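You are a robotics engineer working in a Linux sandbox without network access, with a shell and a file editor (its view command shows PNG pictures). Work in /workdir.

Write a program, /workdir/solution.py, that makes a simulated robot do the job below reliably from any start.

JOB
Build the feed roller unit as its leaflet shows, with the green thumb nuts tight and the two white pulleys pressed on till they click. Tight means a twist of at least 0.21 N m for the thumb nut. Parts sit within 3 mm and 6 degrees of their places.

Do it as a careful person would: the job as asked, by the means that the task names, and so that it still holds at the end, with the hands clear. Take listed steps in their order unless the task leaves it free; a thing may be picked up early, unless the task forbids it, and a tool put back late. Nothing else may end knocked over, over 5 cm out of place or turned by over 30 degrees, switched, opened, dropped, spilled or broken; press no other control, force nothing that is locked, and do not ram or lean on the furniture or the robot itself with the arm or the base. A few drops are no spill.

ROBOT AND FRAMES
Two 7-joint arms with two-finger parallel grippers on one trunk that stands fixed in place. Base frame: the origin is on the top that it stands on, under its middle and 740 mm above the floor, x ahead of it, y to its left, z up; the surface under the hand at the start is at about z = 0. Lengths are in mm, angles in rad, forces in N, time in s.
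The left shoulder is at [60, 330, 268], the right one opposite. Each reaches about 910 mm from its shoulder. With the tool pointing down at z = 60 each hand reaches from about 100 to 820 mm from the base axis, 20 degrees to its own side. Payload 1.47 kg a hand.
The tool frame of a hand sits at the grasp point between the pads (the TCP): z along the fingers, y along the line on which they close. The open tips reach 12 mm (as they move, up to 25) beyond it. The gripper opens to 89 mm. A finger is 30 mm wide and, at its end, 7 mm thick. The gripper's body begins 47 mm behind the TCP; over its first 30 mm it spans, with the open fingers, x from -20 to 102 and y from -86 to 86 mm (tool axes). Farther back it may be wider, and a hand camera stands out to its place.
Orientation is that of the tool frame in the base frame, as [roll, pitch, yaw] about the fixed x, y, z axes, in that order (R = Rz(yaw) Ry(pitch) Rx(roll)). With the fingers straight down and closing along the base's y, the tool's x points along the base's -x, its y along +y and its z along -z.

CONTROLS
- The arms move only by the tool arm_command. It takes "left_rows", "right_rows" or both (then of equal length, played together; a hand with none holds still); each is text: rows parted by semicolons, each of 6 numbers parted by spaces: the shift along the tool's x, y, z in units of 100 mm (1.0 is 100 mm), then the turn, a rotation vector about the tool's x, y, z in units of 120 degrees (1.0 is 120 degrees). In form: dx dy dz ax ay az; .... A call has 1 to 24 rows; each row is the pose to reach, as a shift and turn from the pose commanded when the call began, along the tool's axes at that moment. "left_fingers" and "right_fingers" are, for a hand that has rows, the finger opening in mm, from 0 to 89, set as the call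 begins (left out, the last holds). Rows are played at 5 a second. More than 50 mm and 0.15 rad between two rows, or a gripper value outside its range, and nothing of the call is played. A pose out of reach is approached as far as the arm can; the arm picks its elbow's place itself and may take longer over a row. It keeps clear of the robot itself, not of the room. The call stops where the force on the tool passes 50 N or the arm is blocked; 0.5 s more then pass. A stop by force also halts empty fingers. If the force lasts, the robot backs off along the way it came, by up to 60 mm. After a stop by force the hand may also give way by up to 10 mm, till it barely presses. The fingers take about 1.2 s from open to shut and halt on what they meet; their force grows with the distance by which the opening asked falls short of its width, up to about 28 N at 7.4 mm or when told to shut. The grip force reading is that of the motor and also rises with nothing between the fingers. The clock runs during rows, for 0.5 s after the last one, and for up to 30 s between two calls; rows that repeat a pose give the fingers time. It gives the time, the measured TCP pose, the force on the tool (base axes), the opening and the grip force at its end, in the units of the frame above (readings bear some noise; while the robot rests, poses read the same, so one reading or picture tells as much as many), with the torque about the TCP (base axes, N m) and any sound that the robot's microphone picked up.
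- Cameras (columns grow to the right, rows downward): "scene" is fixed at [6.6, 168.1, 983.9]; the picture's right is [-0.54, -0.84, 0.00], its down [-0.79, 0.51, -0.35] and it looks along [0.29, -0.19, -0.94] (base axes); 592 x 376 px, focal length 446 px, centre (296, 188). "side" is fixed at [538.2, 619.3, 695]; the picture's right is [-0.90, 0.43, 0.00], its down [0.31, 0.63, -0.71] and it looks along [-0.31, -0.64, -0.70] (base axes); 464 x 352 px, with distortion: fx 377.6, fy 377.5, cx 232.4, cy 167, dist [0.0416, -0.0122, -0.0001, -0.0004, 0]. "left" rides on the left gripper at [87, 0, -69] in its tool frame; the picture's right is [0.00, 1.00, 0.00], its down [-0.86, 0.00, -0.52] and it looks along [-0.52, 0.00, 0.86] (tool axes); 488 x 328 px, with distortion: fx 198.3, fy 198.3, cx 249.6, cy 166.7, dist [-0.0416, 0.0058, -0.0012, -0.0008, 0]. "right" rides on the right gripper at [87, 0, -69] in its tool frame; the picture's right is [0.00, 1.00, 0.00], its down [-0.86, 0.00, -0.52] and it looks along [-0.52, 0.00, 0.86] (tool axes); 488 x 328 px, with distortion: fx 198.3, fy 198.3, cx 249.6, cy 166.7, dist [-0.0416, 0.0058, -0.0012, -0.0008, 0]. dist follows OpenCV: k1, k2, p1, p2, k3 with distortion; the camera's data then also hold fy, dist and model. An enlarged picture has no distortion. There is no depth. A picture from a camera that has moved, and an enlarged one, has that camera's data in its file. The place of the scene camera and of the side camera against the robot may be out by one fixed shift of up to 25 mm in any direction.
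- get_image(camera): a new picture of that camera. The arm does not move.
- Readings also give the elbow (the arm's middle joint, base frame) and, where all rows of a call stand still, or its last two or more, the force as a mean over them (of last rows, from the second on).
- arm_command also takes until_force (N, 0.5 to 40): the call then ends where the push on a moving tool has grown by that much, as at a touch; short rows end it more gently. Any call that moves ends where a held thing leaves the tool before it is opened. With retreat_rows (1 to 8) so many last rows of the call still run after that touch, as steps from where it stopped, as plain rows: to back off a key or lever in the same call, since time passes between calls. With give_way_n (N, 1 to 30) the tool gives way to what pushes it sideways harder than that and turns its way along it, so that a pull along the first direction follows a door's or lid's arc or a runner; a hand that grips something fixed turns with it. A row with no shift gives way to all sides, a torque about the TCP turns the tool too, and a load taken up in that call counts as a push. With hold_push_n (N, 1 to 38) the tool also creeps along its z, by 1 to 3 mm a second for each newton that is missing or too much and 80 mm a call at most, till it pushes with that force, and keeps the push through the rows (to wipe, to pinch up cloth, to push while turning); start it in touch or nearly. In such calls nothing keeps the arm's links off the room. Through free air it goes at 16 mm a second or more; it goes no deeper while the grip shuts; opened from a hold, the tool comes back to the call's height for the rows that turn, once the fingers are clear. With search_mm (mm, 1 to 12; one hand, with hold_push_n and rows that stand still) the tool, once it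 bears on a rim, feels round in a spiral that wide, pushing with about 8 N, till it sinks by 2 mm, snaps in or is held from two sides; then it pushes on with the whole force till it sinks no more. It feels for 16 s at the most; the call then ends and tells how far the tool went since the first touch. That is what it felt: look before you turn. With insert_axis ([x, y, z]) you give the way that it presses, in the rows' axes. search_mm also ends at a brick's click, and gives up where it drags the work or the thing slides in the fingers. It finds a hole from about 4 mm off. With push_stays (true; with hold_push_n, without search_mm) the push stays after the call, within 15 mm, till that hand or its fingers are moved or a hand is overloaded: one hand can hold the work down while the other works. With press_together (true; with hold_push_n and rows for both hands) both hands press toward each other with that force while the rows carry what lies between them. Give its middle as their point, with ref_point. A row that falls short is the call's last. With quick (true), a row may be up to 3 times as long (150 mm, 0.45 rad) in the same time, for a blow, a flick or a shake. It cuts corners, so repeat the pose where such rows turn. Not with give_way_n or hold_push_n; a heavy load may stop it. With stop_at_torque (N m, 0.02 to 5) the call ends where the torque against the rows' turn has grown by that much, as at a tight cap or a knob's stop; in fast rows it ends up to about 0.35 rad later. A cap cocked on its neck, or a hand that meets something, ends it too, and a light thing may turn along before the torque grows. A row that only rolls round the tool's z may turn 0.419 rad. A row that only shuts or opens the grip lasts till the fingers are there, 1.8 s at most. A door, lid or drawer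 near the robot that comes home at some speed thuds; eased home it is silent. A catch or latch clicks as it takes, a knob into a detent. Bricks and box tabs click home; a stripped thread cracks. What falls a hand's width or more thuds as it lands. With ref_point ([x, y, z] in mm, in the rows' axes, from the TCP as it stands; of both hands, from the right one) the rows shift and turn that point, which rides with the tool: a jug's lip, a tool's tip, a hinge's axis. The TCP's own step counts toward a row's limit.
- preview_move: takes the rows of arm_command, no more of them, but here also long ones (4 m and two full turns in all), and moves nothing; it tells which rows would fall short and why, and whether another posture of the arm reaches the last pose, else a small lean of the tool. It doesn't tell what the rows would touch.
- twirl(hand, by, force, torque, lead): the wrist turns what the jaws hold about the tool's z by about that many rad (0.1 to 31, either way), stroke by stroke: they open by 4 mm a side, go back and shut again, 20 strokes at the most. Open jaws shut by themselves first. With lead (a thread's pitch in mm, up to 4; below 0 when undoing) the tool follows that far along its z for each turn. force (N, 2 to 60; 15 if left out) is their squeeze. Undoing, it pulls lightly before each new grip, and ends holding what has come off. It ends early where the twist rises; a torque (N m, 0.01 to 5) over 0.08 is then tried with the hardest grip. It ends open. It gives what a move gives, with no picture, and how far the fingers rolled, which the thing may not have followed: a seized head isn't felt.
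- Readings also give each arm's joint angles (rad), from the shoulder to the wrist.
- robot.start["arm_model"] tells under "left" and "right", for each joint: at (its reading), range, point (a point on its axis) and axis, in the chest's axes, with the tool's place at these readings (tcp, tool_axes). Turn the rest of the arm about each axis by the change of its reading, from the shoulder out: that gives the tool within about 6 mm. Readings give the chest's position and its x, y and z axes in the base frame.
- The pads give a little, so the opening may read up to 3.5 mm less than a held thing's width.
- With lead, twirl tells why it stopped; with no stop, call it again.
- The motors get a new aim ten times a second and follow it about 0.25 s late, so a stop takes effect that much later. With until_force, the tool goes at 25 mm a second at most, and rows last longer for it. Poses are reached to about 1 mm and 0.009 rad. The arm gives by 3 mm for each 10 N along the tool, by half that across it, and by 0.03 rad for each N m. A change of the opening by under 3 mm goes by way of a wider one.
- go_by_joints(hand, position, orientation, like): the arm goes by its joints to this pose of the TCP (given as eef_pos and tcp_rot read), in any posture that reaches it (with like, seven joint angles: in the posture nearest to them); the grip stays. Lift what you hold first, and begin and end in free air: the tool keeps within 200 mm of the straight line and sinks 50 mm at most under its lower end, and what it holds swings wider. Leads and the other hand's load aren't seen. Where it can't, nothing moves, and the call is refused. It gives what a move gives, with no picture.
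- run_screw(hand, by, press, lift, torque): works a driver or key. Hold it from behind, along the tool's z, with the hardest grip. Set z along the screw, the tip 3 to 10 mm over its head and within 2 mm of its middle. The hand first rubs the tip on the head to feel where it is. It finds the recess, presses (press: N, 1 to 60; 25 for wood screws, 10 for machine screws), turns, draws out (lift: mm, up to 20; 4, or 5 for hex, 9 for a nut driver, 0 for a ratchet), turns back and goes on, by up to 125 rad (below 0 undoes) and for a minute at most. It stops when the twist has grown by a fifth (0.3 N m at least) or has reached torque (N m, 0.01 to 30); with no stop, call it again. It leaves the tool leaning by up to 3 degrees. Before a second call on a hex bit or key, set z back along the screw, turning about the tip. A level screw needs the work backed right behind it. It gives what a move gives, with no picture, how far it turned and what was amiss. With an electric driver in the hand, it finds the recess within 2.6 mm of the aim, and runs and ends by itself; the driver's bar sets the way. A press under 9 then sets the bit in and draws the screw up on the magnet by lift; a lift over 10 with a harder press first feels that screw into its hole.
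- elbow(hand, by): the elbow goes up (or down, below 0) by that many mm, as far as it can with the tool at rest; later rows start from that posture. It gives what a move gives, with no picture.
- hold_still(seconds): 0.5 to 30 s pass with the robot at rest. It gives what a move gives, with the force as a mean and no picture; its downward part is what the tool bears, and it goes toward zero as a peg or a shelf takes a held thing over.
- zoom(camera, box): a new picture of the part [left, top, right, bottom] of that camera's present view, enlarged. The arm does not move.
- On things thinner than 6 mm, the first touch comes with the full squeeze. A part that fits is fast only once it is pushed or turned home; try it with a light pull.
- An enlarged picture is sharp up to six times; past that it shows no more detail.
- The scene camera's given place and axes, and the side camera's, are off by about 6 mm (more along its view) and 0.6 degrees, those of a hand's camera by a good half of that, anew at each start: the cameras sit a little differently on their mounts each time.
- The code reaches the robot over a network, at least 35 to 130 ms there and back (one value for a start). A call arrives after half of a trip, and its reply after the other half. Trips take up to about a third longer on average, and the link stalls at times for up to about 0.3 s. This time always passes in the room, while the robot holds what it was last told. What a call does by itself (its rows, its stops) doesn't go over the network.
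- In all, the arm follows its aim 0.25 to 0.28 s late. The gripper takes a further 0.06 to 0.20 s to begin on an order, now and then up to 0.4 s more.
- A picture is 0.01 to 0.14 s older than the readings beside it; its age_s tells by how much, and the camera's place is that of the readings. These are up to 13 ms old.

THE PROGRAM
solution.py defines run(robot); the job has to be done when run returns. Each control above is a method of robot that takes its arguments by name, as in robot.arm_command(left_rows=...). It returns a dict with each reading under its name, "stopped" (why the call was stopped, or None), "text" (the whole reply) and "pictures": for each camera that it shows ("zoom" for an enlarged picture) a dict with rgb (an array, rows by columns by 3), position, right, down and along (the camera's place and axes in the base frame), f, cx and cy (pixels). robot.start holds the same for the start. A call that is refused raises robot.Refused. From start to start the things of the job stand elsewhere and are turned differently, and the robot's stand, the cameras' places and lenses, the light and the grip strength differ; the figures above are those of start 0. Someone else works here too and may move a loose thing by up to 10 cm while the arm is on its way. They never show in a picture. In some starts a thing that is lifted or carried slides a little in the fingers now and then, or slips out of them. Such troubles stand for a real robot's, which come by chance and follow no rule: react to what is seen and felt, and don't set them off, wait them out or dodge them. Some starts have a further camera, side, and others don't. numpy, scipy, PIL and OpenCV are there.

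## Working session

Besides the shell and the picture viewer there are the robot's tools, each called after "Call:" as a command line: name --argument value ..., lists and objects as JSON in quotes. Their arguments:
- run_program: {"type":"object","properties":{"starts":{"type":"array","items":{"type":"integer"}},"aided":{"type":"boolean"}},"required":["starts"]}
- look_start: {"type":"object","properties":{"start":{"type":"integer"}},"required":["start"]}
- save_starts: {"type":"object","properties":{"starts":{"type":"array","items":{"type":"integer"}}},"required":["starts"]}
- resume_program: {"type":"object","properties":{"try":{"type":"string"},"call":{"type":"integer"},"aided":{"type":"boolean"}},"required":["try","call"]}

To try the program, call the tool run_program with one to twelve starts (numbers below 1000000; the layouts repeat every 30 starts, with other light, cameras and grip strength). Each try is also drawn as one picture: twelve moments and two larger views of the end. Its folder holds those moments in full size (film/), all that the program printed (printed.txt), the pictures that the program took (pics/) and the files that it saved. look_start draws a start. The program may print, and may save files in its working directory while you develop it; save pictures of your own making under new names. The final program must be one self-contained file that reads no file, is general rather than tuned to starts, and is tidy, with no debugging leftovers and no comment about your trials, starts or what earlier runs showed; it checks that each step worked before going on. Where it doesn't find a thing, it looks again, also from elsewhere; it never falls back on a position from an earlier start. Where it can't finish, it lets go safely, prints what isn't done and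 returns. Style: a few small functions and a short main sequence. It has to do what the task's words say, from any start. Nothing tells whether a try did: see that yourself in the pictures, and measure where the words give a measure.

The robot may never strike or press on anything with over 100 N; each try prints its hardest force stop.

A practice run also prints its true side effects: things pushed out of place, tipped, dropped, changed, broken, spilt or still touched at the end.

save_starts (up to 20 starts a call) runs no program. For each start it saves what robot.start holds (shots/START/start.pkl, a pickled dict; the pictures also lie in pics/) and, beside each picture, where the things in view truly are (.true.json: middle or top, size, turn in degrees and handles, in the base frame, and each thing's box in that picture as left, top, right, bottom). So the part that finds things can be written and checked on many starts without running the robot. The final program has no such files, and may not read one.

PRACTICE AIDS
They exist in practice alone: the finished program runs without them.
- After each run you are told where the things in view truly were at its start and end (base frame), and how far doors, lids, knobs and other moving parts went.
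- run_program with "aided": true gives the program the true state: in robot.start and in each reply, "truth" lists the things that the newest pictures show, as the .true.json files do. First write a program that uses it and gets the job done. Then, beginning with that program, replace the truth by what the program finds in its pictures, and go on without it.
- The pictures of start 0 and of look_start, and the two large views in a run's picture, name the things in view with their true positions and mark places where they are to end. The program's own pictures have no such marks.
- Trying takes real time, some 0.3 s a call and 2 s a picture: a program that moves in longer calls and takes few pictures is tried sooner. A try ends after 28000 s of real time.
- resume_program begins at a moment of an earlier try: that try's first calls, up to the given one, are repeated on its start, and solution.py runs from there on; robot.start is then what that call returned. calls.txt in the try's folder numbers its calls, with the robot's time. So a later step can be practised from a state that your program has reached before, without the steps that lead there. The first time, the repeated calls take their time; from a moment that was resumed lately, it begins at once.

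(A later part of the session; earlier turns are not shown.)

View /workdir/v/scenes0.png

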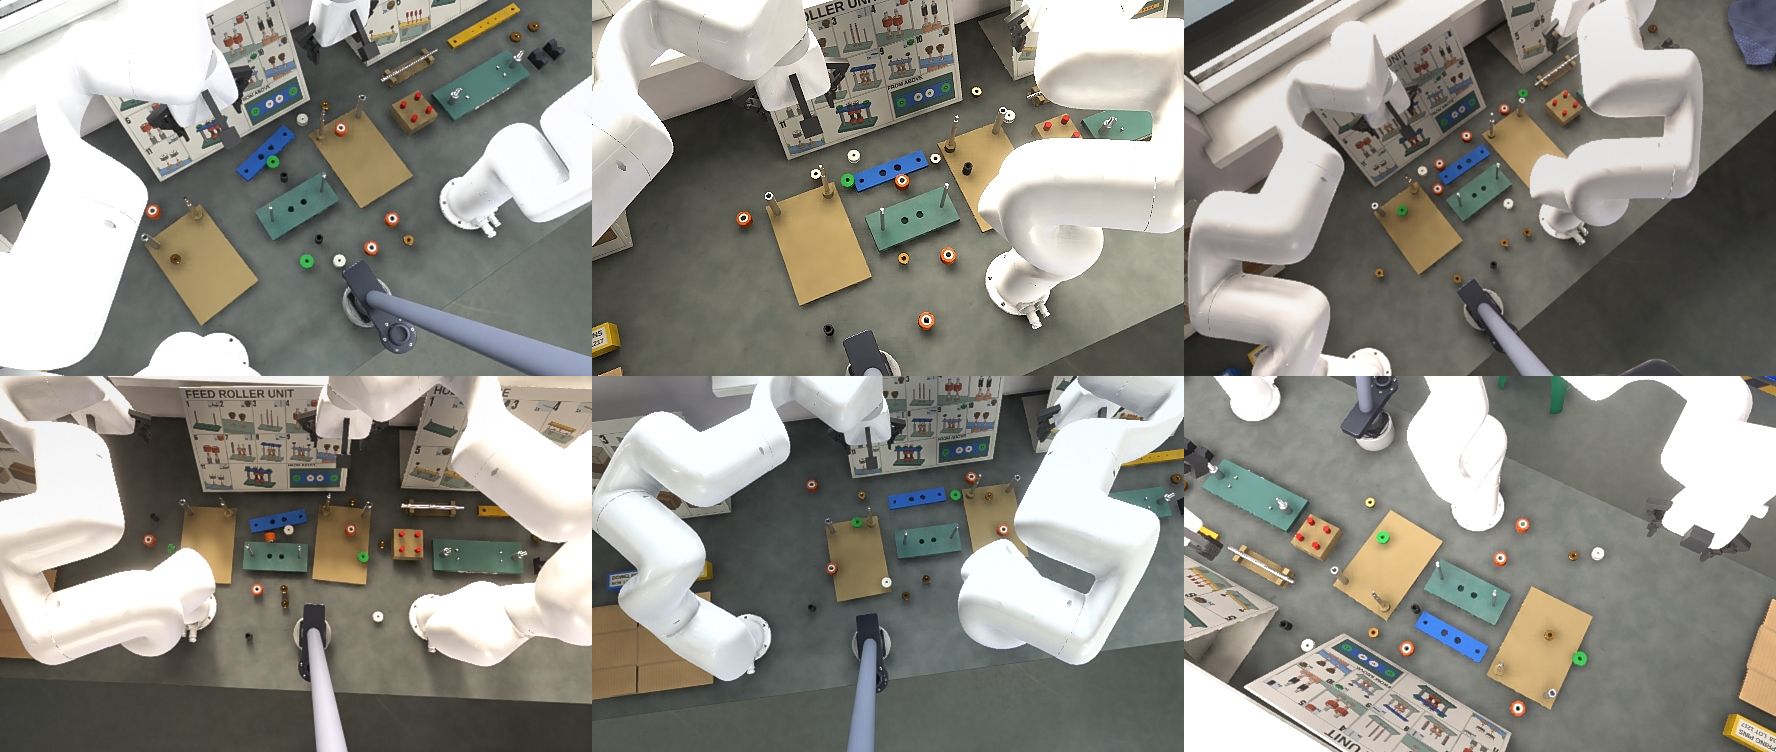

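View /workdir/v/scenes1.png

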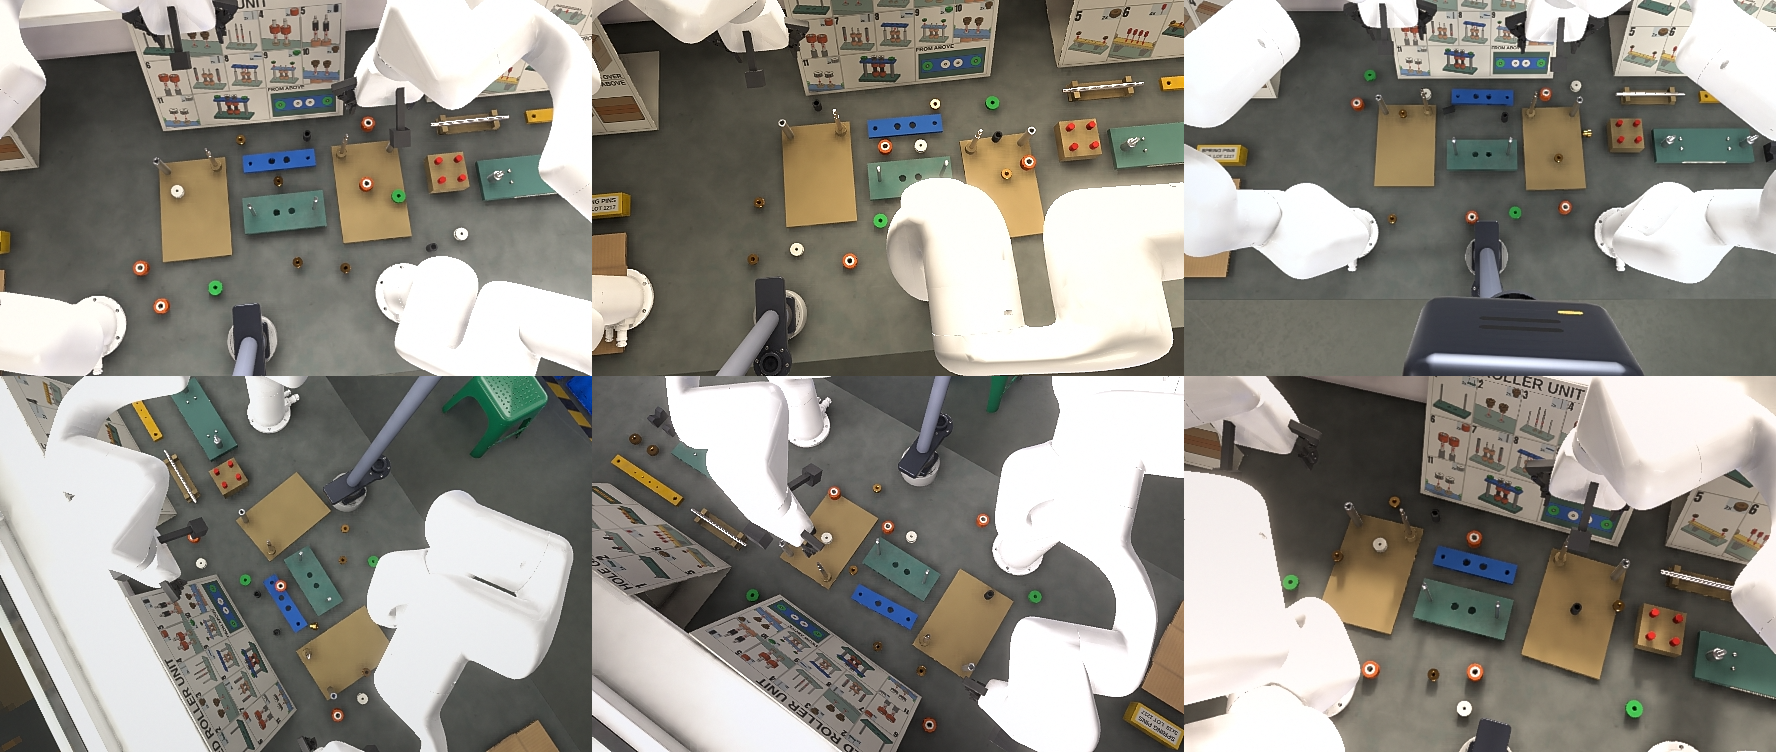

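```bash
cd /workdir; python3 -c "
import json,glob,pickle
for s in range(30):
    th={}
    for f in glob.glob(f'shots/{s}/pics/*.true.json'):
        for t in json.load(open(f))['things']:
            th[(t['name'],tuple(t['centre']))]=t
    d=pickle.load(open(f'shots/{s}/start.pkl','rb'))
    print('---',s,list(d['pictures']), d['left_eef_pos'], d['right_eef_pos'], d['chest position'])
    out=[]
    for k in sorted(th):
        t=th[k]; c=t['centre']
        out.append('%s(%d,%d,%d%s)'%(t['name'].split()[1][:4],c[0],c[1],c[2],(' T%d'%t['tilt']) if t['tilt'] else ''))
    print(' '.join(out))
"
```

```text
--- 0 ['scene', 'right', 'left', 'side'] [376.2, 108.9, 348.7] [427.3, -177.9, 279.8] [0.1, 0.1, 267.9]
bush(61,-157,9) bush(297,302,17) bush(446,-189,9) bush(499,297,9) roll(90,-76,11) roll(119,-155,11) roll(368,-182,19) roll(425,296,11) pill(349,326,52) pill(382,-244,52) shaf(362,215,75) shaf(382,-132,75) slee(169,11,15) slee(337,-1,15) nut(142,60,8) plat(417,1,5)
--- 1 ['scene', 'right', 'left', 'side'] [389.4, -40.6, 338.0] [409.3, -493.1, 279.4] [-0.0, 0.1, 267.9]
bush(188,-139,9) bush(367,-290,9) bush(430,-38,9) bush(488,-449,9) roll(60,-131,11) roll(160,-224,11) roll(345,-202,11) roll(390,132,11) pill(382,-444,52) pill(382,64,52) shaf(382,-332,75) shaf(382,-48,75) slee(114,45,15) slee(316,-341,23) nut(391,-98,10 T12) plat(381,-190,5)
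--- 2 ['scene', 'right', 'left', 'side'] [454.2, -89.8, 278.1] [355.4, -533.0, 320.8] [-0.1, -0.1, 268.0]
bush(86,-221,9) bush(103,-154,9) bush(106,6,9) bush(248,162,9) roll(342,-102,11) roll(402,-152,11) roll(423,-269,11) roll(424,-418,11) pill(381,64,52) pill(382,-444,52) shaf(382,-332,75) shaf(382,-48,75) slee(74,-92,15) slee(153,-526,15) nut(352,15,16) plat(358,-210,5)
--- 3 ['scene', 'right', 'left', 'side'] [403.2, 437.2, 297.2] [390.6, -28.3, 334.8] [-0.2, -0.1, 267.8]
bush(79,77,9) bush(120,82,9) bush(262,-191,9) bush(385,-106,11 T90) roll(115,156,11) roll(244,473,11) roll(266,129,15 T90) roll(297,-100,19) pill(331,364,52) pill(346,-139,52) shaf(331,252,75) shaf(353,-28,75) slee(-11,171,15) slee(312,466,15) nut(220,404,15 T90) plat(320,108,5)
--- 4 ['scene', 'right', 'left', 'side'] [459.0, -59.3, 222.1] [372.3, -462.7, 330.4] [0.0, -0.0, 267.9]
bush(116,-107,9) bush(154,-169,9) bush(367,-383,17) bush(421,-23,9) roll(216,84,19) roll(262,-402,19) roll(433,-344,11) roll(471,118,11) pill(327,72,52) pill(382,-444,52) shaf(333,-40,75) shaf(382,-332,75) slee(117,149,15) slee(135,-440,15) nut(340,0,16) plat(393,-180,5)
--- 5 ['scene', 'right', 'left', 'side'] [68.1, 730.3, 279.8] [462.4, 19.9, 335.3] [0.1, 0.1, 268.0]
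bush(72,586,9) bush(176,99,9) bush(266,615,17) bush(439,273,9) roll(57,448,11) roll(157,440,11) roll(433,622,11) roll(434,355,11) pill(369,152,52) pill(381,664,52) shaf(378,264,75) shaf(381,552,75) slee(350,327,15) slee(515,94,15) nut(279,693,9 T7) plat(366,426,5)
--- 6 ['scene', 'right', 'left', 'side'] [510.9, 30.3, 339.4] [376.7, -268.8, 306.8] [-0.1, 0.1, 268.0]
bush(126,-209,9) bush(149,-108,9) bush(332,-84,9) bush(438,-7,9) roll(87,188,11) roll(171,228,11) roll(303,-278,19) roll(447,-302,11) pill(381,164,52) pill(382,-344,52) shaf(381,52,75) shaf(382,-232,75) slee(149,-401,15) slee(432,-159,15) nut(113,72,8) plat(382,-90,5)
--- 7 ['scene', 'right', 'left', 'side'] [460.3, -47.5, 251.1] [68.4, -730.6, 304.1] [-0.1, -0.1, 268.0]
bush(118,54,9) bush(237,37,9) bush(250,-495,17) bush(423,-361,9) roll(96,-147,11) roll(113,-432,19) roll(271,-545,19) roll(335,-242,11) pill(319,-539,52) pill(382,-36,52) shaf(315,-427,75) shaf(382,-148,75) slee(333,-485,23) slee(445,-100,15) nut(175,-218,8) plat(382,-290,5)
--- 8 ['scene', 'right', 'left', 'side'] [426.1, 180.9, 298.2] [374.7, -114.1, 330.8] [0.1, 0.1, 267.9]
bush(95,232,9) bush(249,-184,17) bush(321,-263,11 T90) bush(371,216,17) roll(98,35,11) roll(123,-196,11) roll(403,340,11) roll(432,-160,11) pill(375,-229,52) pill(381,264,52) shaf(372,-117,75) shaf(381,152,75) slee(364,-50,15) slee(388,98,9 T90) nut(487,312,8) plat(426,8,5)
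--- 9 ['scene', 'right', 'left', 'side'] [410.5, 492.1, 262.3] [462.9, 10.0, 336.6] [0.0, 0.2, 267.9]
bush(60,84,9) bush(113,155,9) bush(221,438,17) bush(275,266,10 T66) roll(53,430,11) roll(295,128,21) roll(342,491,11) roll(430,-114,11) pill(283,-81,52) pill(324,428,52) shaf(266,30,75) shaf(328,316,75) slee(360,114,15) slee(368,228,15) nut(42,202,8) plat(309,173,5)
--- 10 ['scene', 'right', 'left', 'side'] [436.0, 416.1, 266.3] [387.6, -56.9, 298.2] [-0.0, -0.0, 267.9]
bush(114,-61,9) bush(331,13,9) bush(444,282,9) bush(452,167,9) roll(40,215,11) roll(188,-144,19) roll(189,23,11) roll(532,359,11) pill(382,-144,52) pill(382,364,52) shaf(382,-32,75) shaf(382,252,75) slee(204,324,23) slee(302,-133,23) nut(143,420,8) plat(364,127,5)
--- 11 ['scene', 'right', 'left', 'side'] [354.3, 399.5, 328.5] [389.2, -42.2, 313.8] [0.0, 0.0, 268.0]
bush(127,131,9) bush(301,378,17) bush(338,-177,17) bush(443,305,9) roll(107,247,11) roll(150,58,11) roll(150,368,11) roll(406,126,11) pill(381,364,52) pill(398,-161,52) shaf(381,252,75) shaf(405,-49,75) slee(312,-99,23) slee(435,215,15) nut(229,453,8) plat(355,111,5)
--- 12 ['scene', 'right', 'left', 'side'] [411.2, 212.6, 318.3] [440.3, -142.7, 295.8] [0.1, 0.0, 268.1]
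bush(85,-68,9) bush(93,-142,9) bush(409,258,9) bush(439,-7,9) roll(132,130,11) roll(186,-192,19) roll(202,341,11) roll(430,-78,11) pill(374,200,52) pill(382,-294,52) shaf(369,88,75) shaf(382,-182,75) slee(80,50,15) slee(342,-338,15) nut(342,-39,18) plat(352,-40,5)
--- 13 ['scene', 'right', 'left', 'side'] [68.1, 730.3, 248.6] [493.7, 24.0, 254.6] [0.0, -0.0, 268.1]
bush(147,571,9) bush(338,840,9) bush(385,300,11 T90) bush(443,529,9) roll(92,782,11) roll(196,161,11) roll(231,753,19) roll(299,298,19) pill(346,250,52) pill(382,764,52) shaf(356,362,75) shaf(382,652,75) slee(171,457,15) slee(442,727,15) nut(123,632,8) plat(392,535,5)
--- 14 ['scene', 'right', 'left', 'side'] [461.5, -31.9, 272.2] [339.6, -314.2, 347.2] [0.1, 0.1, 268.0]
bush(2,171,9) bush(160,-31,9) bush(263,-387,9) bush(430,-61,9) roll(240,-249,19) roll(302,200,11) roll(462,174,11) roll(463,-350,11) pill(363,157,52) pill(382,-344,52) shaf(360,45,75) shaf(382,-232,75) slee(83,132,15) slee(107,46,15) nut(441,-194,8) plat(371,-89,5)
--- 15 ['scene', 'right', 'left', 'side'] [440.3, 237.4, 260.8] [437.7, -150.2, 273.9] [0.1, 0.1, 268.2]
bush(103,-223,9) bush(325,267,17) bush(338,81,9) bush(362,-83,9) roll(148,-165,11) roll(157,87,11) roll(159,-83,11) roll(501,241,11) pill(381,264,52) pill(382,-244,52) shaf(381,152,75) shaf(382,-132,75) slee(163,240,9 T90) slee(335,-24,15) nut(265,357,8) plat(409,23,5)
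--- 16 ['scene', 'right', 'left', 'side'] [68.5, 730.4, 352.1] [461.6, 30.2, 274.7] [-0.1, 0.1, 268.1]
bush(155,639,9) bush(284,168,17) bush(422,367,9) bush(449,224,9) roll(30,217,11) roll(60,431,11) roll(127,487,11) roll(290,763,11) pill(382,156,52) pill(392,656,52) shaf(382,268,75) shaf(392,544,75) slee(269,651,23) slee(459,531,15) nut(108,697,8) plat(382,410,5)
--- 17 ['scene', 'right', 'left', 'side'] [68.2, 730.5, 324.6] [385.4, 70.0, 317.8] [0.0, -0.1, 267.9]
bush(53,639,9) bush(112,525,9) bush(212,115,9) bush(439,344,9) roll(118,581,11) roll(179,746,11) roll(335,341,11) roll(403,106,11) pill(364,168,52) pill(382,664,52) shaf(361,280,75) shaf(382,552,75) slee(71,433,15) slee(430,421,15) nut(178,418,8) plat(382,410,5)
--- 18 ['scene', 'right', 'left', 'side'] [459.0, -59.0, 260.1] [186.5, -709.9, 252.9] [-0.1, 0.1, 268.0]
bush(133,-126,9) bush(223,-615,9) bush(271,-23,17) bush(434,-441,9) roll(293,71,11) roll(351,-258,11) roll(385,-602,11) roll(417,-104,19) pill(382,-544,52) pill(415,-48,52) shaf(382,-432,75) shaf(396,-159,75) slee(56,-573,15) slee(338,-154,23) nut(264,-81,16) plat(414,-311,5)
--- 19 ['scene', 'right', 'left', 'side'] [461.9, -26.9, 349.3] [398.9, -426.9, 271.1] [-0.1, -0.1, 268.2]
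bush(122,-431,9) bush(137,-204,9) bush(141,-258,9) bush(433,-227,9) roll(80,-483,11) roll(102,40,11) roll(410,-399,19) roll(432,-117,11) pill(382,82,52) pill(412,-455,52) shaf(391,-30,75) shaf(395,-344,75) slee(291,86,23) slee(333,-160,15) nut(133,-78,8) plat(382,-190,5)
--- 20 ['scene', 'right', 'left', 'side'] [459.4, 57.8, 255.6] [457.1, -364.7, 260.1] [0.1, -0.1, 267.8]
bush(182,169,17) bush(217,-413,9) bush(343,-59,9) bush(387,190,9) roll(120,-149,11) roll(144,-90,11) roll(287,196,19) roll(440,-111,11) pill(323,173,52) pill(378,-349,52) shaf(286,68,75) shaf(382,-237,75) slee(77,-72,15) slee(379,-286,23) nut(392,57,8) plat(382,-90,5)
--- 21 ['scene', 'right', 'left', 'side'] [378.1, 102.1, 302.7] [376.0, -269.4, 316.9] [-0.1, -0.1, 268.1]
bush(123,64,9) bush(125,-142,9) bush(319,-252,17) bush(400,57,10 T65) roll(76,210,11) roll(113,-224,11) roll(439,93,11) roll(451,-42,11) pill(372,-283,52) pill(381,264,52) shaf(379,-172,75) shaf(381,152,75) slee(100,121,15) slee(164,41,15) nut(349,211,16) plat(362,-27,5)
--- 22 ['scene', 'right', 'left', 'side'] [443.9, 130.9, 268.9] [416.7, -201.1, 289.9] [0.1, 0.1, 268.0]
bush(120,-52,9) bush(179,35,9) bush(263,-135,17) bush(343,334,9) roll(89,-153,11) roll(157,86,11) roll(446,-281,11) roll(491,357,11) pill(381,264,52) pill(382,-244,52) shaf(381,152,75) shaf(382,-132,75) slee(112,22,15) slee(184,-305,15) nut(417,15,8) plat(69,141,5)
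--- 23 ['scene', 'right', 'left', 'side'] [67.9, 730.4, 262.9] [459.3, 56.3, 252.1] [0.1, -0.0, 267.9]
bush(64,542,9) bush(167,468,9) bush(434,525,9) bush(518,151,9) roll(-6,226,11) roll(261,676,19) roll(344,473,11) roll(425,249,11) pill(381,156,52) pill(381,664,52) shaf(381,268,75) shaf(381,552,75) slee(8,492,15) slee(92,448,15) nut(345,406,8) plat(415,385,5)
--- 24 ['scene', 'right', 'left', 'side'] [407.6, 219.4, 291.0] [410.9, -213.4, 296.9] [0.0, -0.0, 268.0]
bush(95,-63,9) bush(287,33,9) bush(360,233,17) bush(426,-318,9) roll(82,44,11) roll(181,-215,19) roll(251,-321,17 T28) roll(383,76,11) pill(332,-294,52) pill(335,266,52) shaf(332,-182,75) shaf(346,155,75) slee(26,-201,15) slee(56,155,15) nut(70,205,8) plat(356,-44,5)
--- 25 ['scene', 'right', 'left', 'side'] [380.7, 263.1, 318.0] [387.8, -52.1, 319.1] [0.2, 0.0, 268.1]
bush(71,-75,9) bush(99,238,9) bush(175,131,9) bush(316,-91,17) roll(133,38,11) roll(145,-187,11) roll(182,221,11) roll(237,440,17 T30) pill(362,419,52) pill(382,-144,52) shaf(367,307,75) shaf(382,-32,75) slee(333,97,15) slee(383,-111,23) nut(335,148,8) plat(412,112,5)
--- 26 ['scene', 'right', 'left', 'side'] [435.2, 157.3, 290.1] [403.6, -226.9, 286.2] [-0.1, 0.0, 267.9]
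bush(195,306,9) bush(392,-97,9) bush(458,-351,9) bush(499,210,9) roll(-13,151,11) roll(116,-26,11) roll(183,-322,16 T25) roll(277,-261,19) pill(331,214,52) pill(332,-294,52) shaf(331,102,75) shaf(332,-182,75) slee(4,-232,15) slee(306,278,15) nut(287,39,8) plat(332,-40,5)
--- 27 ['scene', 'right', 'left', 'side'] [389.5, -42.5, 312.9] [467.1, -449.5, 287.7] [0.0, 0.2, 268.0]
bush(141,-11,9) bush(247,-408,17) bush(326,-351,17) bush(553,26,9) roll(114,-430,11) roll(170,-287,11) roll(438,-73,11) roll(442,-137,11) pill(381,64,52) pill(415,-460,52) shaf(382,-48,75) shaf(410,-349,75) slee(116,117,15) slee(350,-151,25) nut(346,127,8) plat(367,-187,5)
--- 28 ['scene', 'right', 'left', 'side'] [406.8, 220.9, 287.4] [363.8, -144.8, 320.7] [0.0, -0.2, 267.9]
bush(172,-295,17) bush(262,-308,17) bush(343,264,9) bush(527,166,9) roll(134,-5,11) roll(151,262,11) roll(183,-67,11) roll(452,158,11) pill(362,-342,52) pill(382,164,52) shaf(365,-230,75) shaf(382,52,75) slee(206,233,15) slee(490,-402,15) nut(143,204,8) plat(358,-95,5)
--- 29 ['scene', 'right', 'left', 'side'] [396.5, 342.3, 323.7] [462.5, 11.1, 268.4] [0.0, -0.1, 267.9]
bush(69,138,9) bush(260,373,17) bush(301,-109,17) bush(438,-138,9) roll(168,449,11) roll(197,-23,19) roll(261,310,19) roll(427,144,11) pill(353,-165,52) pill(374,356,52) shaf(374,-55,75) shaf(374,244,75) slee(49,93,15) slee(190,130,15) nut(423,421,8) plat(345,125,5)
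```

```bash
cd /workdir; cat > solution.py <<'EOF'
import numpy as np, pickle
from scipy.spatial.transform import Rotation as Rot
def run(robot):
    # camera facing leaflet
    r=robot.go_by_joints(hand='right',position=[430,-300,300],orientation=[3.1416,0,3.1416])
    R=Rot.from_euler('z',0).as_matrix()@np.array([[1,0,0],[0,-1,0],[0,0,-1.]])
    for pos,R in [([430,10,260],Rot.from_euler('y',-1.0).as_matrix()@R)]:
        try:
            r=robot.go_by_joints(hand='left',position=[440,40,270],orientation=[3.1416,0,3.1416])
            print(r['text'])
        except robot.Refused as e: print(e)
    r=robot.get_image(camera='left')
    print(r['text'])
    r=robot.get_image(camera='scene')
    for box in [[120,60,260,180],[200,40,340,150]]:
        r=robot.zoom(camera='scene',box=box)
        print(r['text'], r['pictures']['zoom']['rgb'].shape)
    for box in [[100,60,250,160],[220,60,370,160],[100,150,250,250],[220,150,370,250]]:
        r=robot.zoom(camera='left',box=box)
        print(r['text'], {k:(v if k!='rgb' else v.shape) for k,v in r['pictures']['zoom'].items()})
EOF
```

```text
(no output)
```

Call:
run_program --starts '[0]' --aided true

```text
start 0: the program ran to its end; ended at 3 s after 10 calls; force stops 0; side effects: none; picture: runs/003_start0/film.png
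truly, at the start (base frame, mm): bronze bush middle [297.0, 302.0, 17.0], turned -136.0 degrees; roller shaft middle [362.0, 215.0, 75.0], turned 97.0 degrees; feed roller middle [90.0, -76.0, 11.0], turned 118.0 degrees; feed roller middle [425.0, 296.0, 11.0], turned -56.0 degrees; short sleeve middle [169.0, 11.0, 15.0], turned -66.0 degrees; long pillar middle [349.0, 326.0, 52.0], turned 97.0 degrees; bronze bush middle [499.0, 297.0, 9.0], turned 177.0 degrees; bronze bush middle [446.0, -189.0, 9.0], turned -150.0 degrees; roller shaft middle [382.0, -132.0, 75.0], turned 90.0 degrees; feed roller middle [119.0, -155.0, 11.0], turned 10.0 degrees; feed roller middle [368.0, -182.0, 19.0], turned -15.0 degrees; short sleeve middle [337.0, -1.0, 15.0], turned -16.0 degrees; long pillar middle [382.0, -244.0, 52.0], turned 90.0 degrees; bronze bush middle [61.0, -157.0, 9.0], turned -7.0 degrees; top plate middle [417.0, 1.0, 5.0], turned -75.0 degrees; thumb nut middle [142.0, 60.0, 8.0], turned -105.0 degrees
truly, at the end (base frame, mm): bronze bush middle [297.0, 302.0, 17.0], turned -136.0 degrees; roller shaft middle [362.0, 215.0, 75.0], turned 97.0 degrees; feed roller middle [90.0, -76.0, 11.0], turned 118.0 degrees; feed roller middle [425.0, 296.0, 11.0], turned -56.0 degrees; short sleeve middle [169.0, 11.0, 15.0], turned -66.0 degrees; long pillar middle [349.0, 326.0, 52.0], turned 97.0 degrees; bronze bush middle [499.0, 297.0, 9.0], turned 177.0 degrees; bronze bush middle [446.0, -189.0, 9.0], turned -150.0 degrees; roller shaft middle [382.0, -132.0, 75.0], turned 90.0 degrees; feed roller middle [119.0, -155.0, 11.0], turned 10.0 degrees; feed roller middle [368.0, -182.0, 19.0], turned -15.0 degrees; short sleeve middle [337.0, -1.0, 15.0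], turned -16.0 degrees; long pillar middle [382.0, -244.0, 52.0], turned 90.0 degrees; bronze bush middle [61.0, -157.0, 9.0], turned -7.0 degrees; top plate middle [417.0, 1.0, 5.0], turned -75.0 degrees; thumb nut middle [142.0, 60.0, 8.0], turned -105.0 degrees
clock: 2.3
left_eef_pos: [440.5, 39.8, 269.8]
left_tcp_rot: [3.138, 0.0, 3.14]
left_force: [-0.5, -1.4, 0.0]
left_wrist_torque: [0.02, 0.02, 0.03]
left_grip_width: 89.0
left_finger_force: 0.0
left_joint angles: [0.895, 0.007, -0.243, 1.913, -0.002, 1.223, -2.491]
left_elbow: [100.2, 300.5, 557.6]
right_eef_pos: [430.1, -300.5, 299.9]
right_tcp_rot: [-3.141, 0.0, 3.142]
right_force: [0.0, 0.2, -0.6]
right_wrist_torque: [0.04, 0.0, 0.0]
right_grip_width: 88.8
right_finger_force: 0.1
right_joint angles: [1.234, -0.66, -0.874, 2.169, -0.494, 1.449, -2.601]
right_elbow: [49.0, -488.5, 518.7]
chest position: [0.1, 0.1, 267.9]
chest axes: [[1.0, 0.0, 0.0], [0.0, 1.0, 0.0], [0.0, 0.0, 1.0]]
taken
3.13 times; it has an f, cx and cy of its own (376, 592, 3)
3.42 times; it has an f, cx and cy of its own (376, 592, 3)
3.16 times; it has an f, cx and cy of its own {'position': array([353.3,  41.4, 338. ]), 'right': array([ 2.5e-03,  1.0e+00, -4.0e-04]), 'down': array([ 0.8534, -0.0019,  0.5212]), 'along': array([ 0.5212, -0.0016, -0.8534]), 'f': 625.8, 'cx': 486.5, 'cy': 347.5, 'age_s': 0.018, 'rgb': (327, 488, 3)}
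3.18 times; it has an f, cx and cy of its own {'position': array([353.3,  41.5, 338. ]), 'right': array([ 2.4e-03,  1.0e+00, -4.0e-04]), 'down': array([ 0.8534, -0.0018,  0.5212]), 'along': array([ 0.5212, -0.0016, -0.8534]), 'f': 630.1, 'cx': 94.8, 'cy': 347.9, 'age_s': 0.024, 'rgb': (327, 488, 3)}
3.16 times; it has an f, cx and cy of its own {'position': array([353.3,  41.5, 338. ]), 'right': array([ 2.5e-03,  1.0e+00, -4.0e-04]), 'down': array([ 0.8534, -0.0019,  0.5212]), 'along': array([ 0.5212, -0.0017, -0.8534]), 'f': 626.5, 'cx': 486.5, 'cy': 54.6, 'age_s': 0.03, 'rgb': (327, 488, 3)}
3.18 times; it has an f, cx and cy of its own {'position': array([353.3,  41.5, 338. ]), 'right': array([ 2.5e-03,  1.0e+00, -5.0e-04]), 'down': array([ 0.8534, -0.0018,  0.5212]), 'along': array([ 0.5212, -0.0017, -0.8534]), 'f': 631.3, 'cx': 94.9, 'cy': 54.4, 'age_s': 0.046, 'rgb': (327, 488, 3)}
```

```bash
cd /workdir; ls -R runs/003_start0; cat runs/003_start0/calls.txt; python3 -c "
from PIL import Image
import glob
fs=sorted(glob.glob('runs/003_start0/pics/*zoom*.png'))
print(fs)
im=Image.new('RGB',(488*2,327*2))
for i,f in enumerate(fs[2:]):
    im.paste(Image.open(f),(488*(i%2),327*(i//2)))
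im.rotate(180).resize((1952,1308),Image.LANCZOS).save('v/leaf.png')
"
```

```text
runs/003_start0:
calls.txt
film
film.png
pics
printed.txt
solution.py

runs/003_start0/film:
00_0s.png
01_0s.png
02_0s.png
03_3s.png
04_3s.png
05_3s.png
06_3s.png
07_3s.png
08_3s.png
09_3s.png
10_3s.png
11_3s.png

runs/003_start0/pics:
000_left.json
000_left.png
000_right.json
000_right.png
000_scene.json
000_scene.png
000_side.json
000_side.png
003_left.json
003_left.png
004_scene.json
004_scene.png
005_zoom.json
005_zoom.png
006_zoom.json
006_zoom.png
007_zoom.json
007_zoom.png
008_zoom.json
008_zoom.png
009_zoom.json
009_zoom.png
010_zoom.json
010_zoom.png
1 1.1 s go_by_joints
2 2.3 s go_by_joints
3 2.4 s get_image
4 2.6 s get_image
5 2.7 s zoom
6 2.8 s zoom
7 3.0 s zoom
8 3.1 s zoom
9 3.2 s zoom
10 3.4 s zoom
['runs/003_start0/pics/005_zoom.png', 'runs/003_start0/pics/006_zoom.png', 'runs/003_start0/pics/007_zoom.png', 'runs/003_start0/pics/008_zoom.png', 'runs/003_start0/pics/009_zoom.png', 'runs/003_start0/pics/010_zoom.png']
```

View /workdir/v/leaf.png

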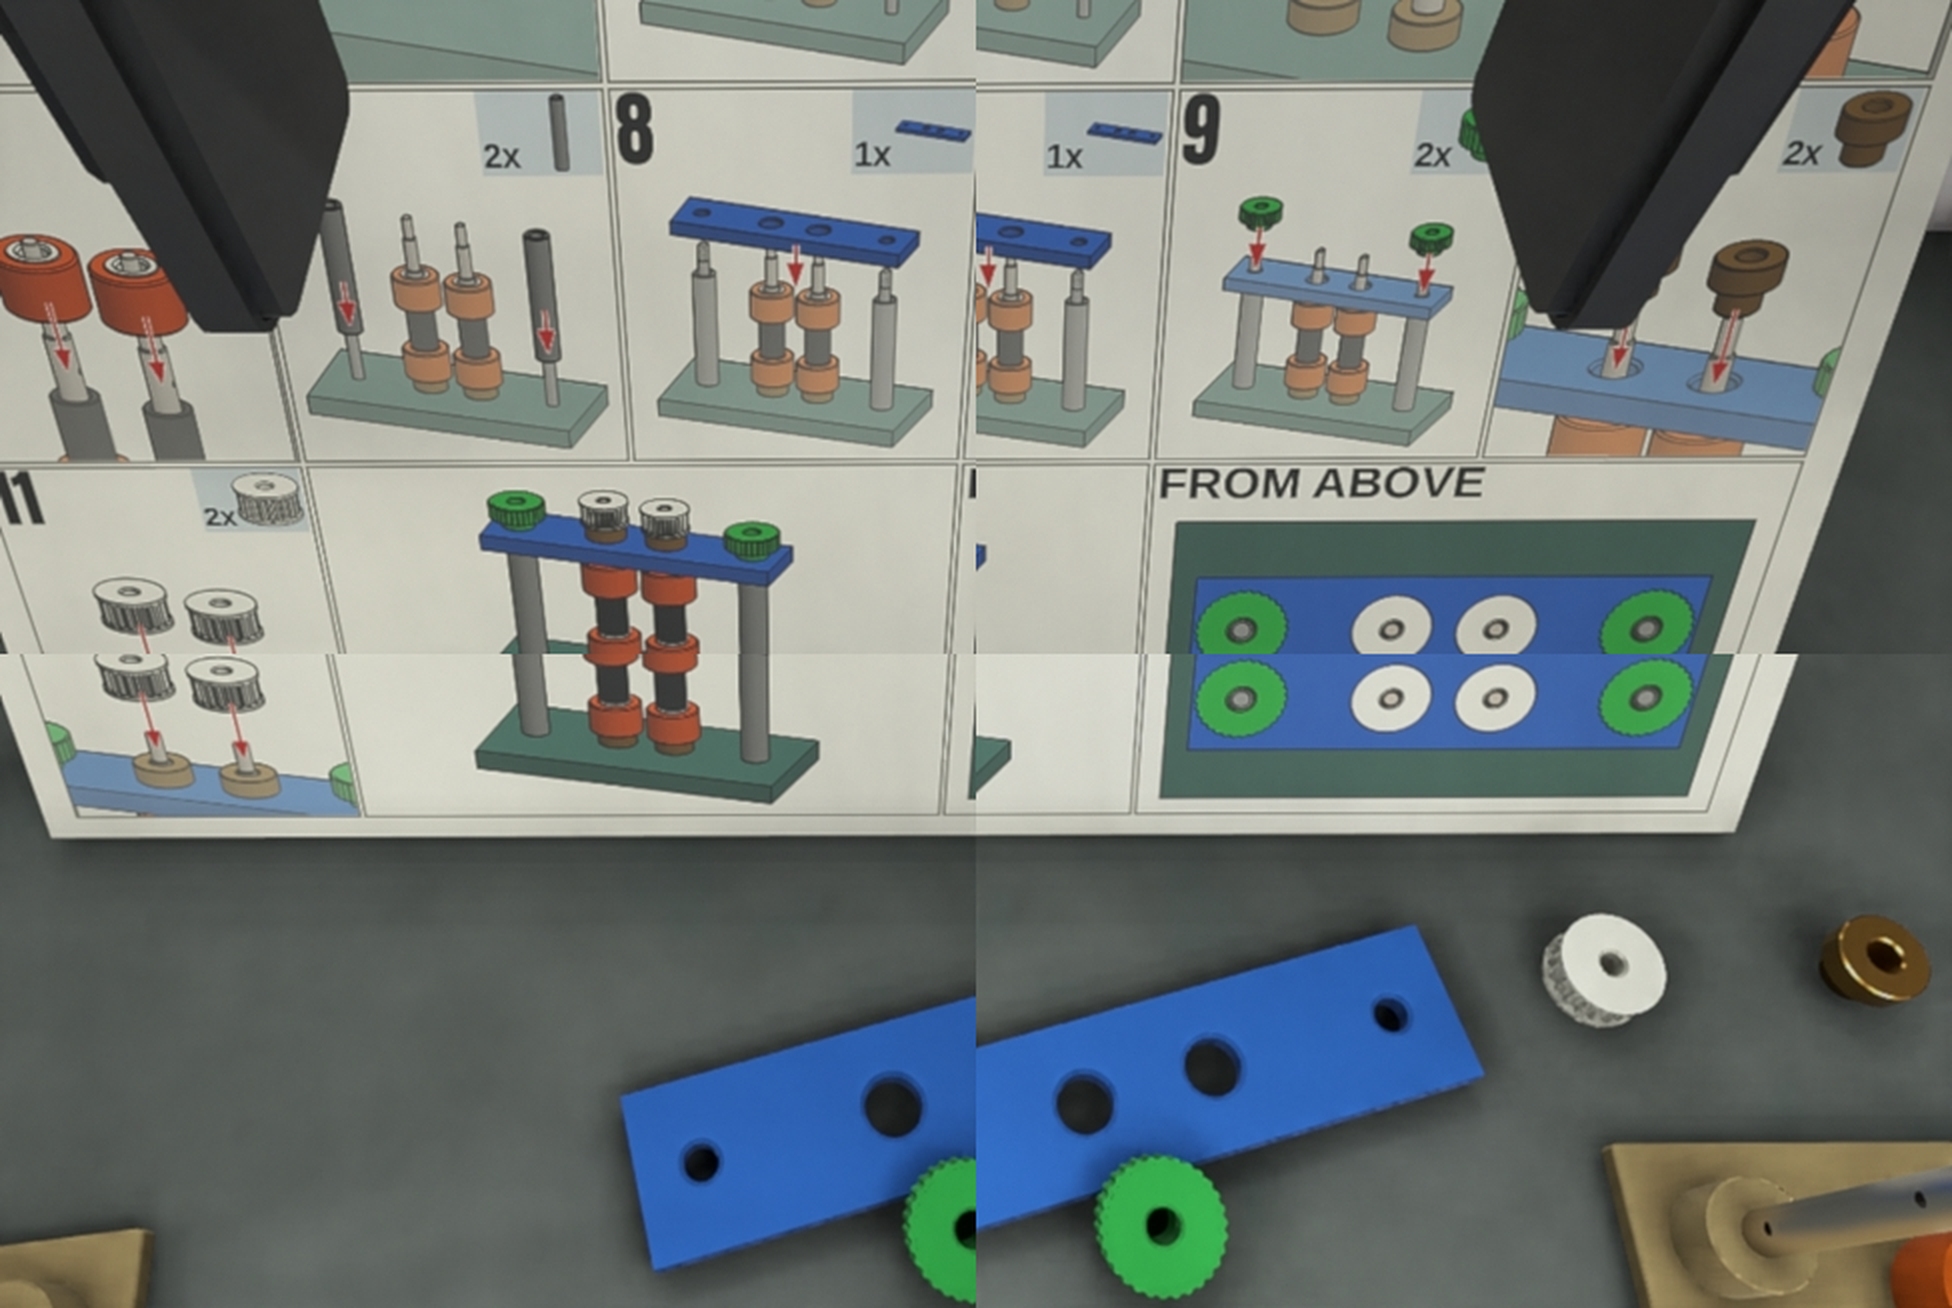

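View /workdir/runs/003_start0/film.png

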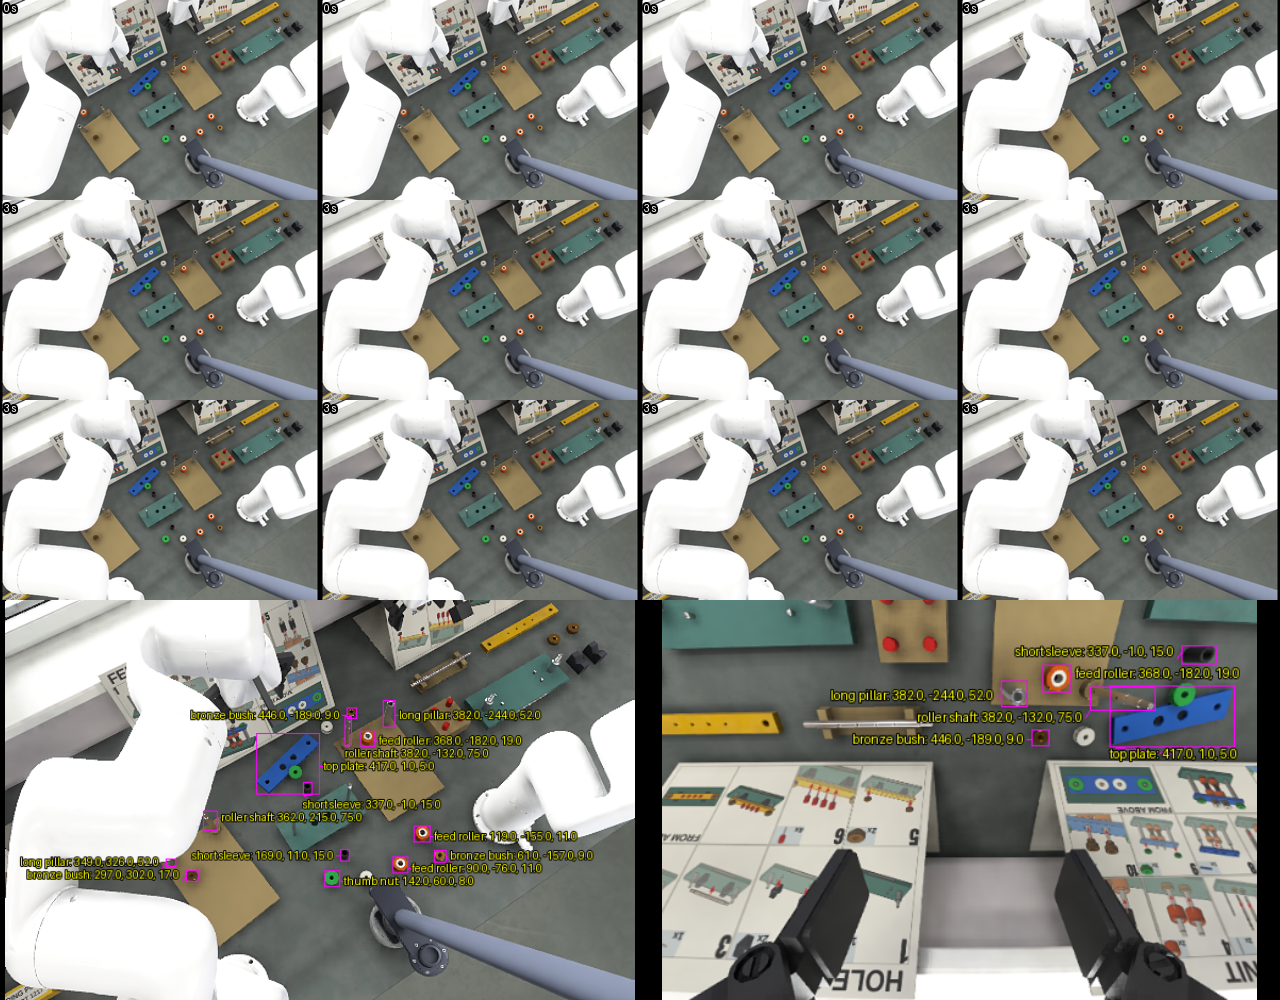

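```bash
cd /workdir; cat > solution.py <<'EOF'
import numpy as np, pickle
from scipy.spatial.transform import Rotation as Rot
def zoom_at(robot,cam,pic,P,size):
    d=np.array(P)-pic['position']
    z=d@pic['along']; u=pic['cx']+pic['f']*(d@pic['right'])/z; v=pic['cy']+pic['f']*(d@pic['down'])/z
    h=max(size/z*pic['f']/2,27); w=h*488/328
    return robot.zoom(camera=cam,box=[int(u-w),int(v-h),int(u+w),int(v+h)])
def run(robot):
    r=robot.go_by_joints(hand='right',position=[430,-300,300],orientation=[3.1416,0,3.1416])
    r=robot.go_by_joints(hand='left',position=[530,20,330],orientation=[3.1416,0,3.1416])
    r=robot.get_image(camera='left')
    for box in [[110,130,260,230],[240,130,390,230],[110,200,260,300],[240,200,390,300]]:
        r=robot.zoom(camera='left',box=box)
    r=robot.go_by_joints(hand='left',position=[230,130,220],orientation=[3.1416,0,3.1416])
    pic=robot.get_image(camera='left')['pictures']['left']
    for P,s in [((362,215,75),150),((349,326,52),120),((260,5,30),170),((297,302,17),50),((337,-1,15),50),((425,296,11),50),((362,215,130),40),((362,215,30),40)]:
        zoom_at(robot,'left',pic,P,s)
    pic=robot.get_image(camera='side')['pictures']['side']
    for P,s in [((362,215,75),150),((260,5,30),170),((297,302,17),50),((130,10,17),50)]:
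        zoom_at(robot,'side',pic,P,s)
EOF
cat > mont.py <<'EOF'
import sys
from PIL import Image
def mont(fs,out,cols=3,rot=False,scale=1):
    ims=[Image.open(f).convert('RGB') for f in fs]
    if rot: ims=[i.rotate(180) for i in ims]
    w=max(i.width for i in ims); h=max(i.height for i in ims)
    rows=(len(ims)+cols-1)//cols
    im=Image.new('RGB',(w*cols,h*rows))
    for k,i in enumerate(ims): im.paste(i,(w*(k%cols),h*(k//cols)))
    if scale!=1: im=im.resize((int(im.width*scale),int(im.height*scale)),Image.LANCZOS)
    im.save(out)
if __name__=='__main__':
    mont(sys.argv[5:],sys.argv[1],int(sys.argv[2]),sys.argv[3]=='r',float(sys.argv[4]))
EOF
```

```text
(no output)
```

Call:
run_program --starts '[0]'

```text
start 0: the program ran to its end; ended at 8 s after 22 calls; force stops 0; side effects: none; picture: runs/004_start0/film.png
truly, at the start (base frame, mm): bronze bush middle [297.0, 302.0, 17.0], turned -136.0 degrees; roller shaft middle [362.0, 215.0, 75.0], turned 97.0 degrees; feed roller middle [90.0, -76.0, 11.0], turned 118.0 degrees; feed roller middle [425.0, 296.0, 11.0], turned -56.0 degrees; short sleeve middle [169.0, 11.0, 15.0], turned -66.0 degrees; long pillar middle [349.0, 326.0, 52.0], turned 97.0 degrees; bronze bush middle [499.0, 297.0, 9.0], turned 177.0 degrees; bronze bush middle [446.0, -189.0, 9.0], turned -150.0 degrees; roller shaft middle [382.0, -132.0, 75.0], turned 90.0 degrees; feed roller middle [119.0, -155.0, 11.0], turned 10.0 degrees; feed roller middle [368.0, -182.0, 19.0], turned -15.0 degrees; short sleeve middle [337.0, -1.0, 15.0], turned -16.0 degrees; long pillar middle [382.0, -244.0, 52.0], turned 90.0 degrees; bronze bush middle [61.0, -157.0, 9.0], turned -7.0 degrees; top plate middle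 [417.0, 1.0, 5.0], turned -75.0 degrees; thumb nut middle [142.0, 60.0, 8.0], turned -105.0 degrees
truly, at the end (base frame, mm): bronze bush middle [297.0, 302.0, 17.0], turned -136.0 degrees; roller shaft middle [362.0, 215.0, 75.0], turned 97.0 degrees; feed roller middle [90.0, -76.0, 11.0], turned 118.0 degrees; feed roller middle [425.0, 296.0, 11.0], turned -56.0 degrees; short sleeve middle [169.0, 11.0, 15.0], turned -66.0 degrees; long pillar middle [349.0, 326.0, 52.0], turned 97.0 degrees; bronze bush middle [499.0, 297.0, 9.0], turned 177.0 degrees; bronze bush middle [446.0, -189.0, 9.0], turned -150.0 degrees; roller shaft middle [382.0, -132.0, 75.0], turned 90.0 degrees; feed roller middle [119.0, -155.0, 11.0], turned 10.0 degrees; feed roller middle [368.0, -182.0, 19.0], turned -15.0 degrees; short sleeve middle [337.0, -1.0, 15.0], turned -16.0 degrees; long pillar middle [382.0, -244.0, 52.0], turned 90.0 degrees; bronze bush middle [61.0, -157.0, 9.0], turned -7.0 degrees; top plate middle [417.0, 1.0, 5.0], turned -75.0 degrees; thumb nut middle [142.0, 60.0, 8.0], turned -105.0 degrees
```

```bash
cd /workdir; P=runs/004_start0/pics; python3 mont.py v/a.png 2 r 1.6 $P/007_zoom.png $P/006_zoom.png $P/005_zoom.png $P/004_zoom.png; python3 mont.py v/b.png 4 r 1 $P/01[0-7]_zoom.png; python3 mont.py v/c.png 4 n 1 $P/019_zoom.png $P/02*_zoom.png
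```

```text
Traceback (most recent call last):
  File "/workdir/mont.py", line 13, in <module>
    mont(sys.argv[5:],sys.argv[1],int(sys.argv[2]),sys.argv[3]=='r',float(sys.argv[4]))
    ~~~~^^^^^^^^^^^^^^^^^^^^^^^^^^^^^^^^^^^^^^^^^^^^^^^^^^^^^^^^^^^^^^^^^^^^^^^^^^^^^^^
  File "/workdir/mont.py", line 4, in mont
    ims=[Image.open(f).convert('RGB') for f in fs]
         ~~~~~~~~~~^^^
FileNotFoundError: [Errno 2] No such file or directory: 'runs/004_start0/pics/019_zoom.png'
```

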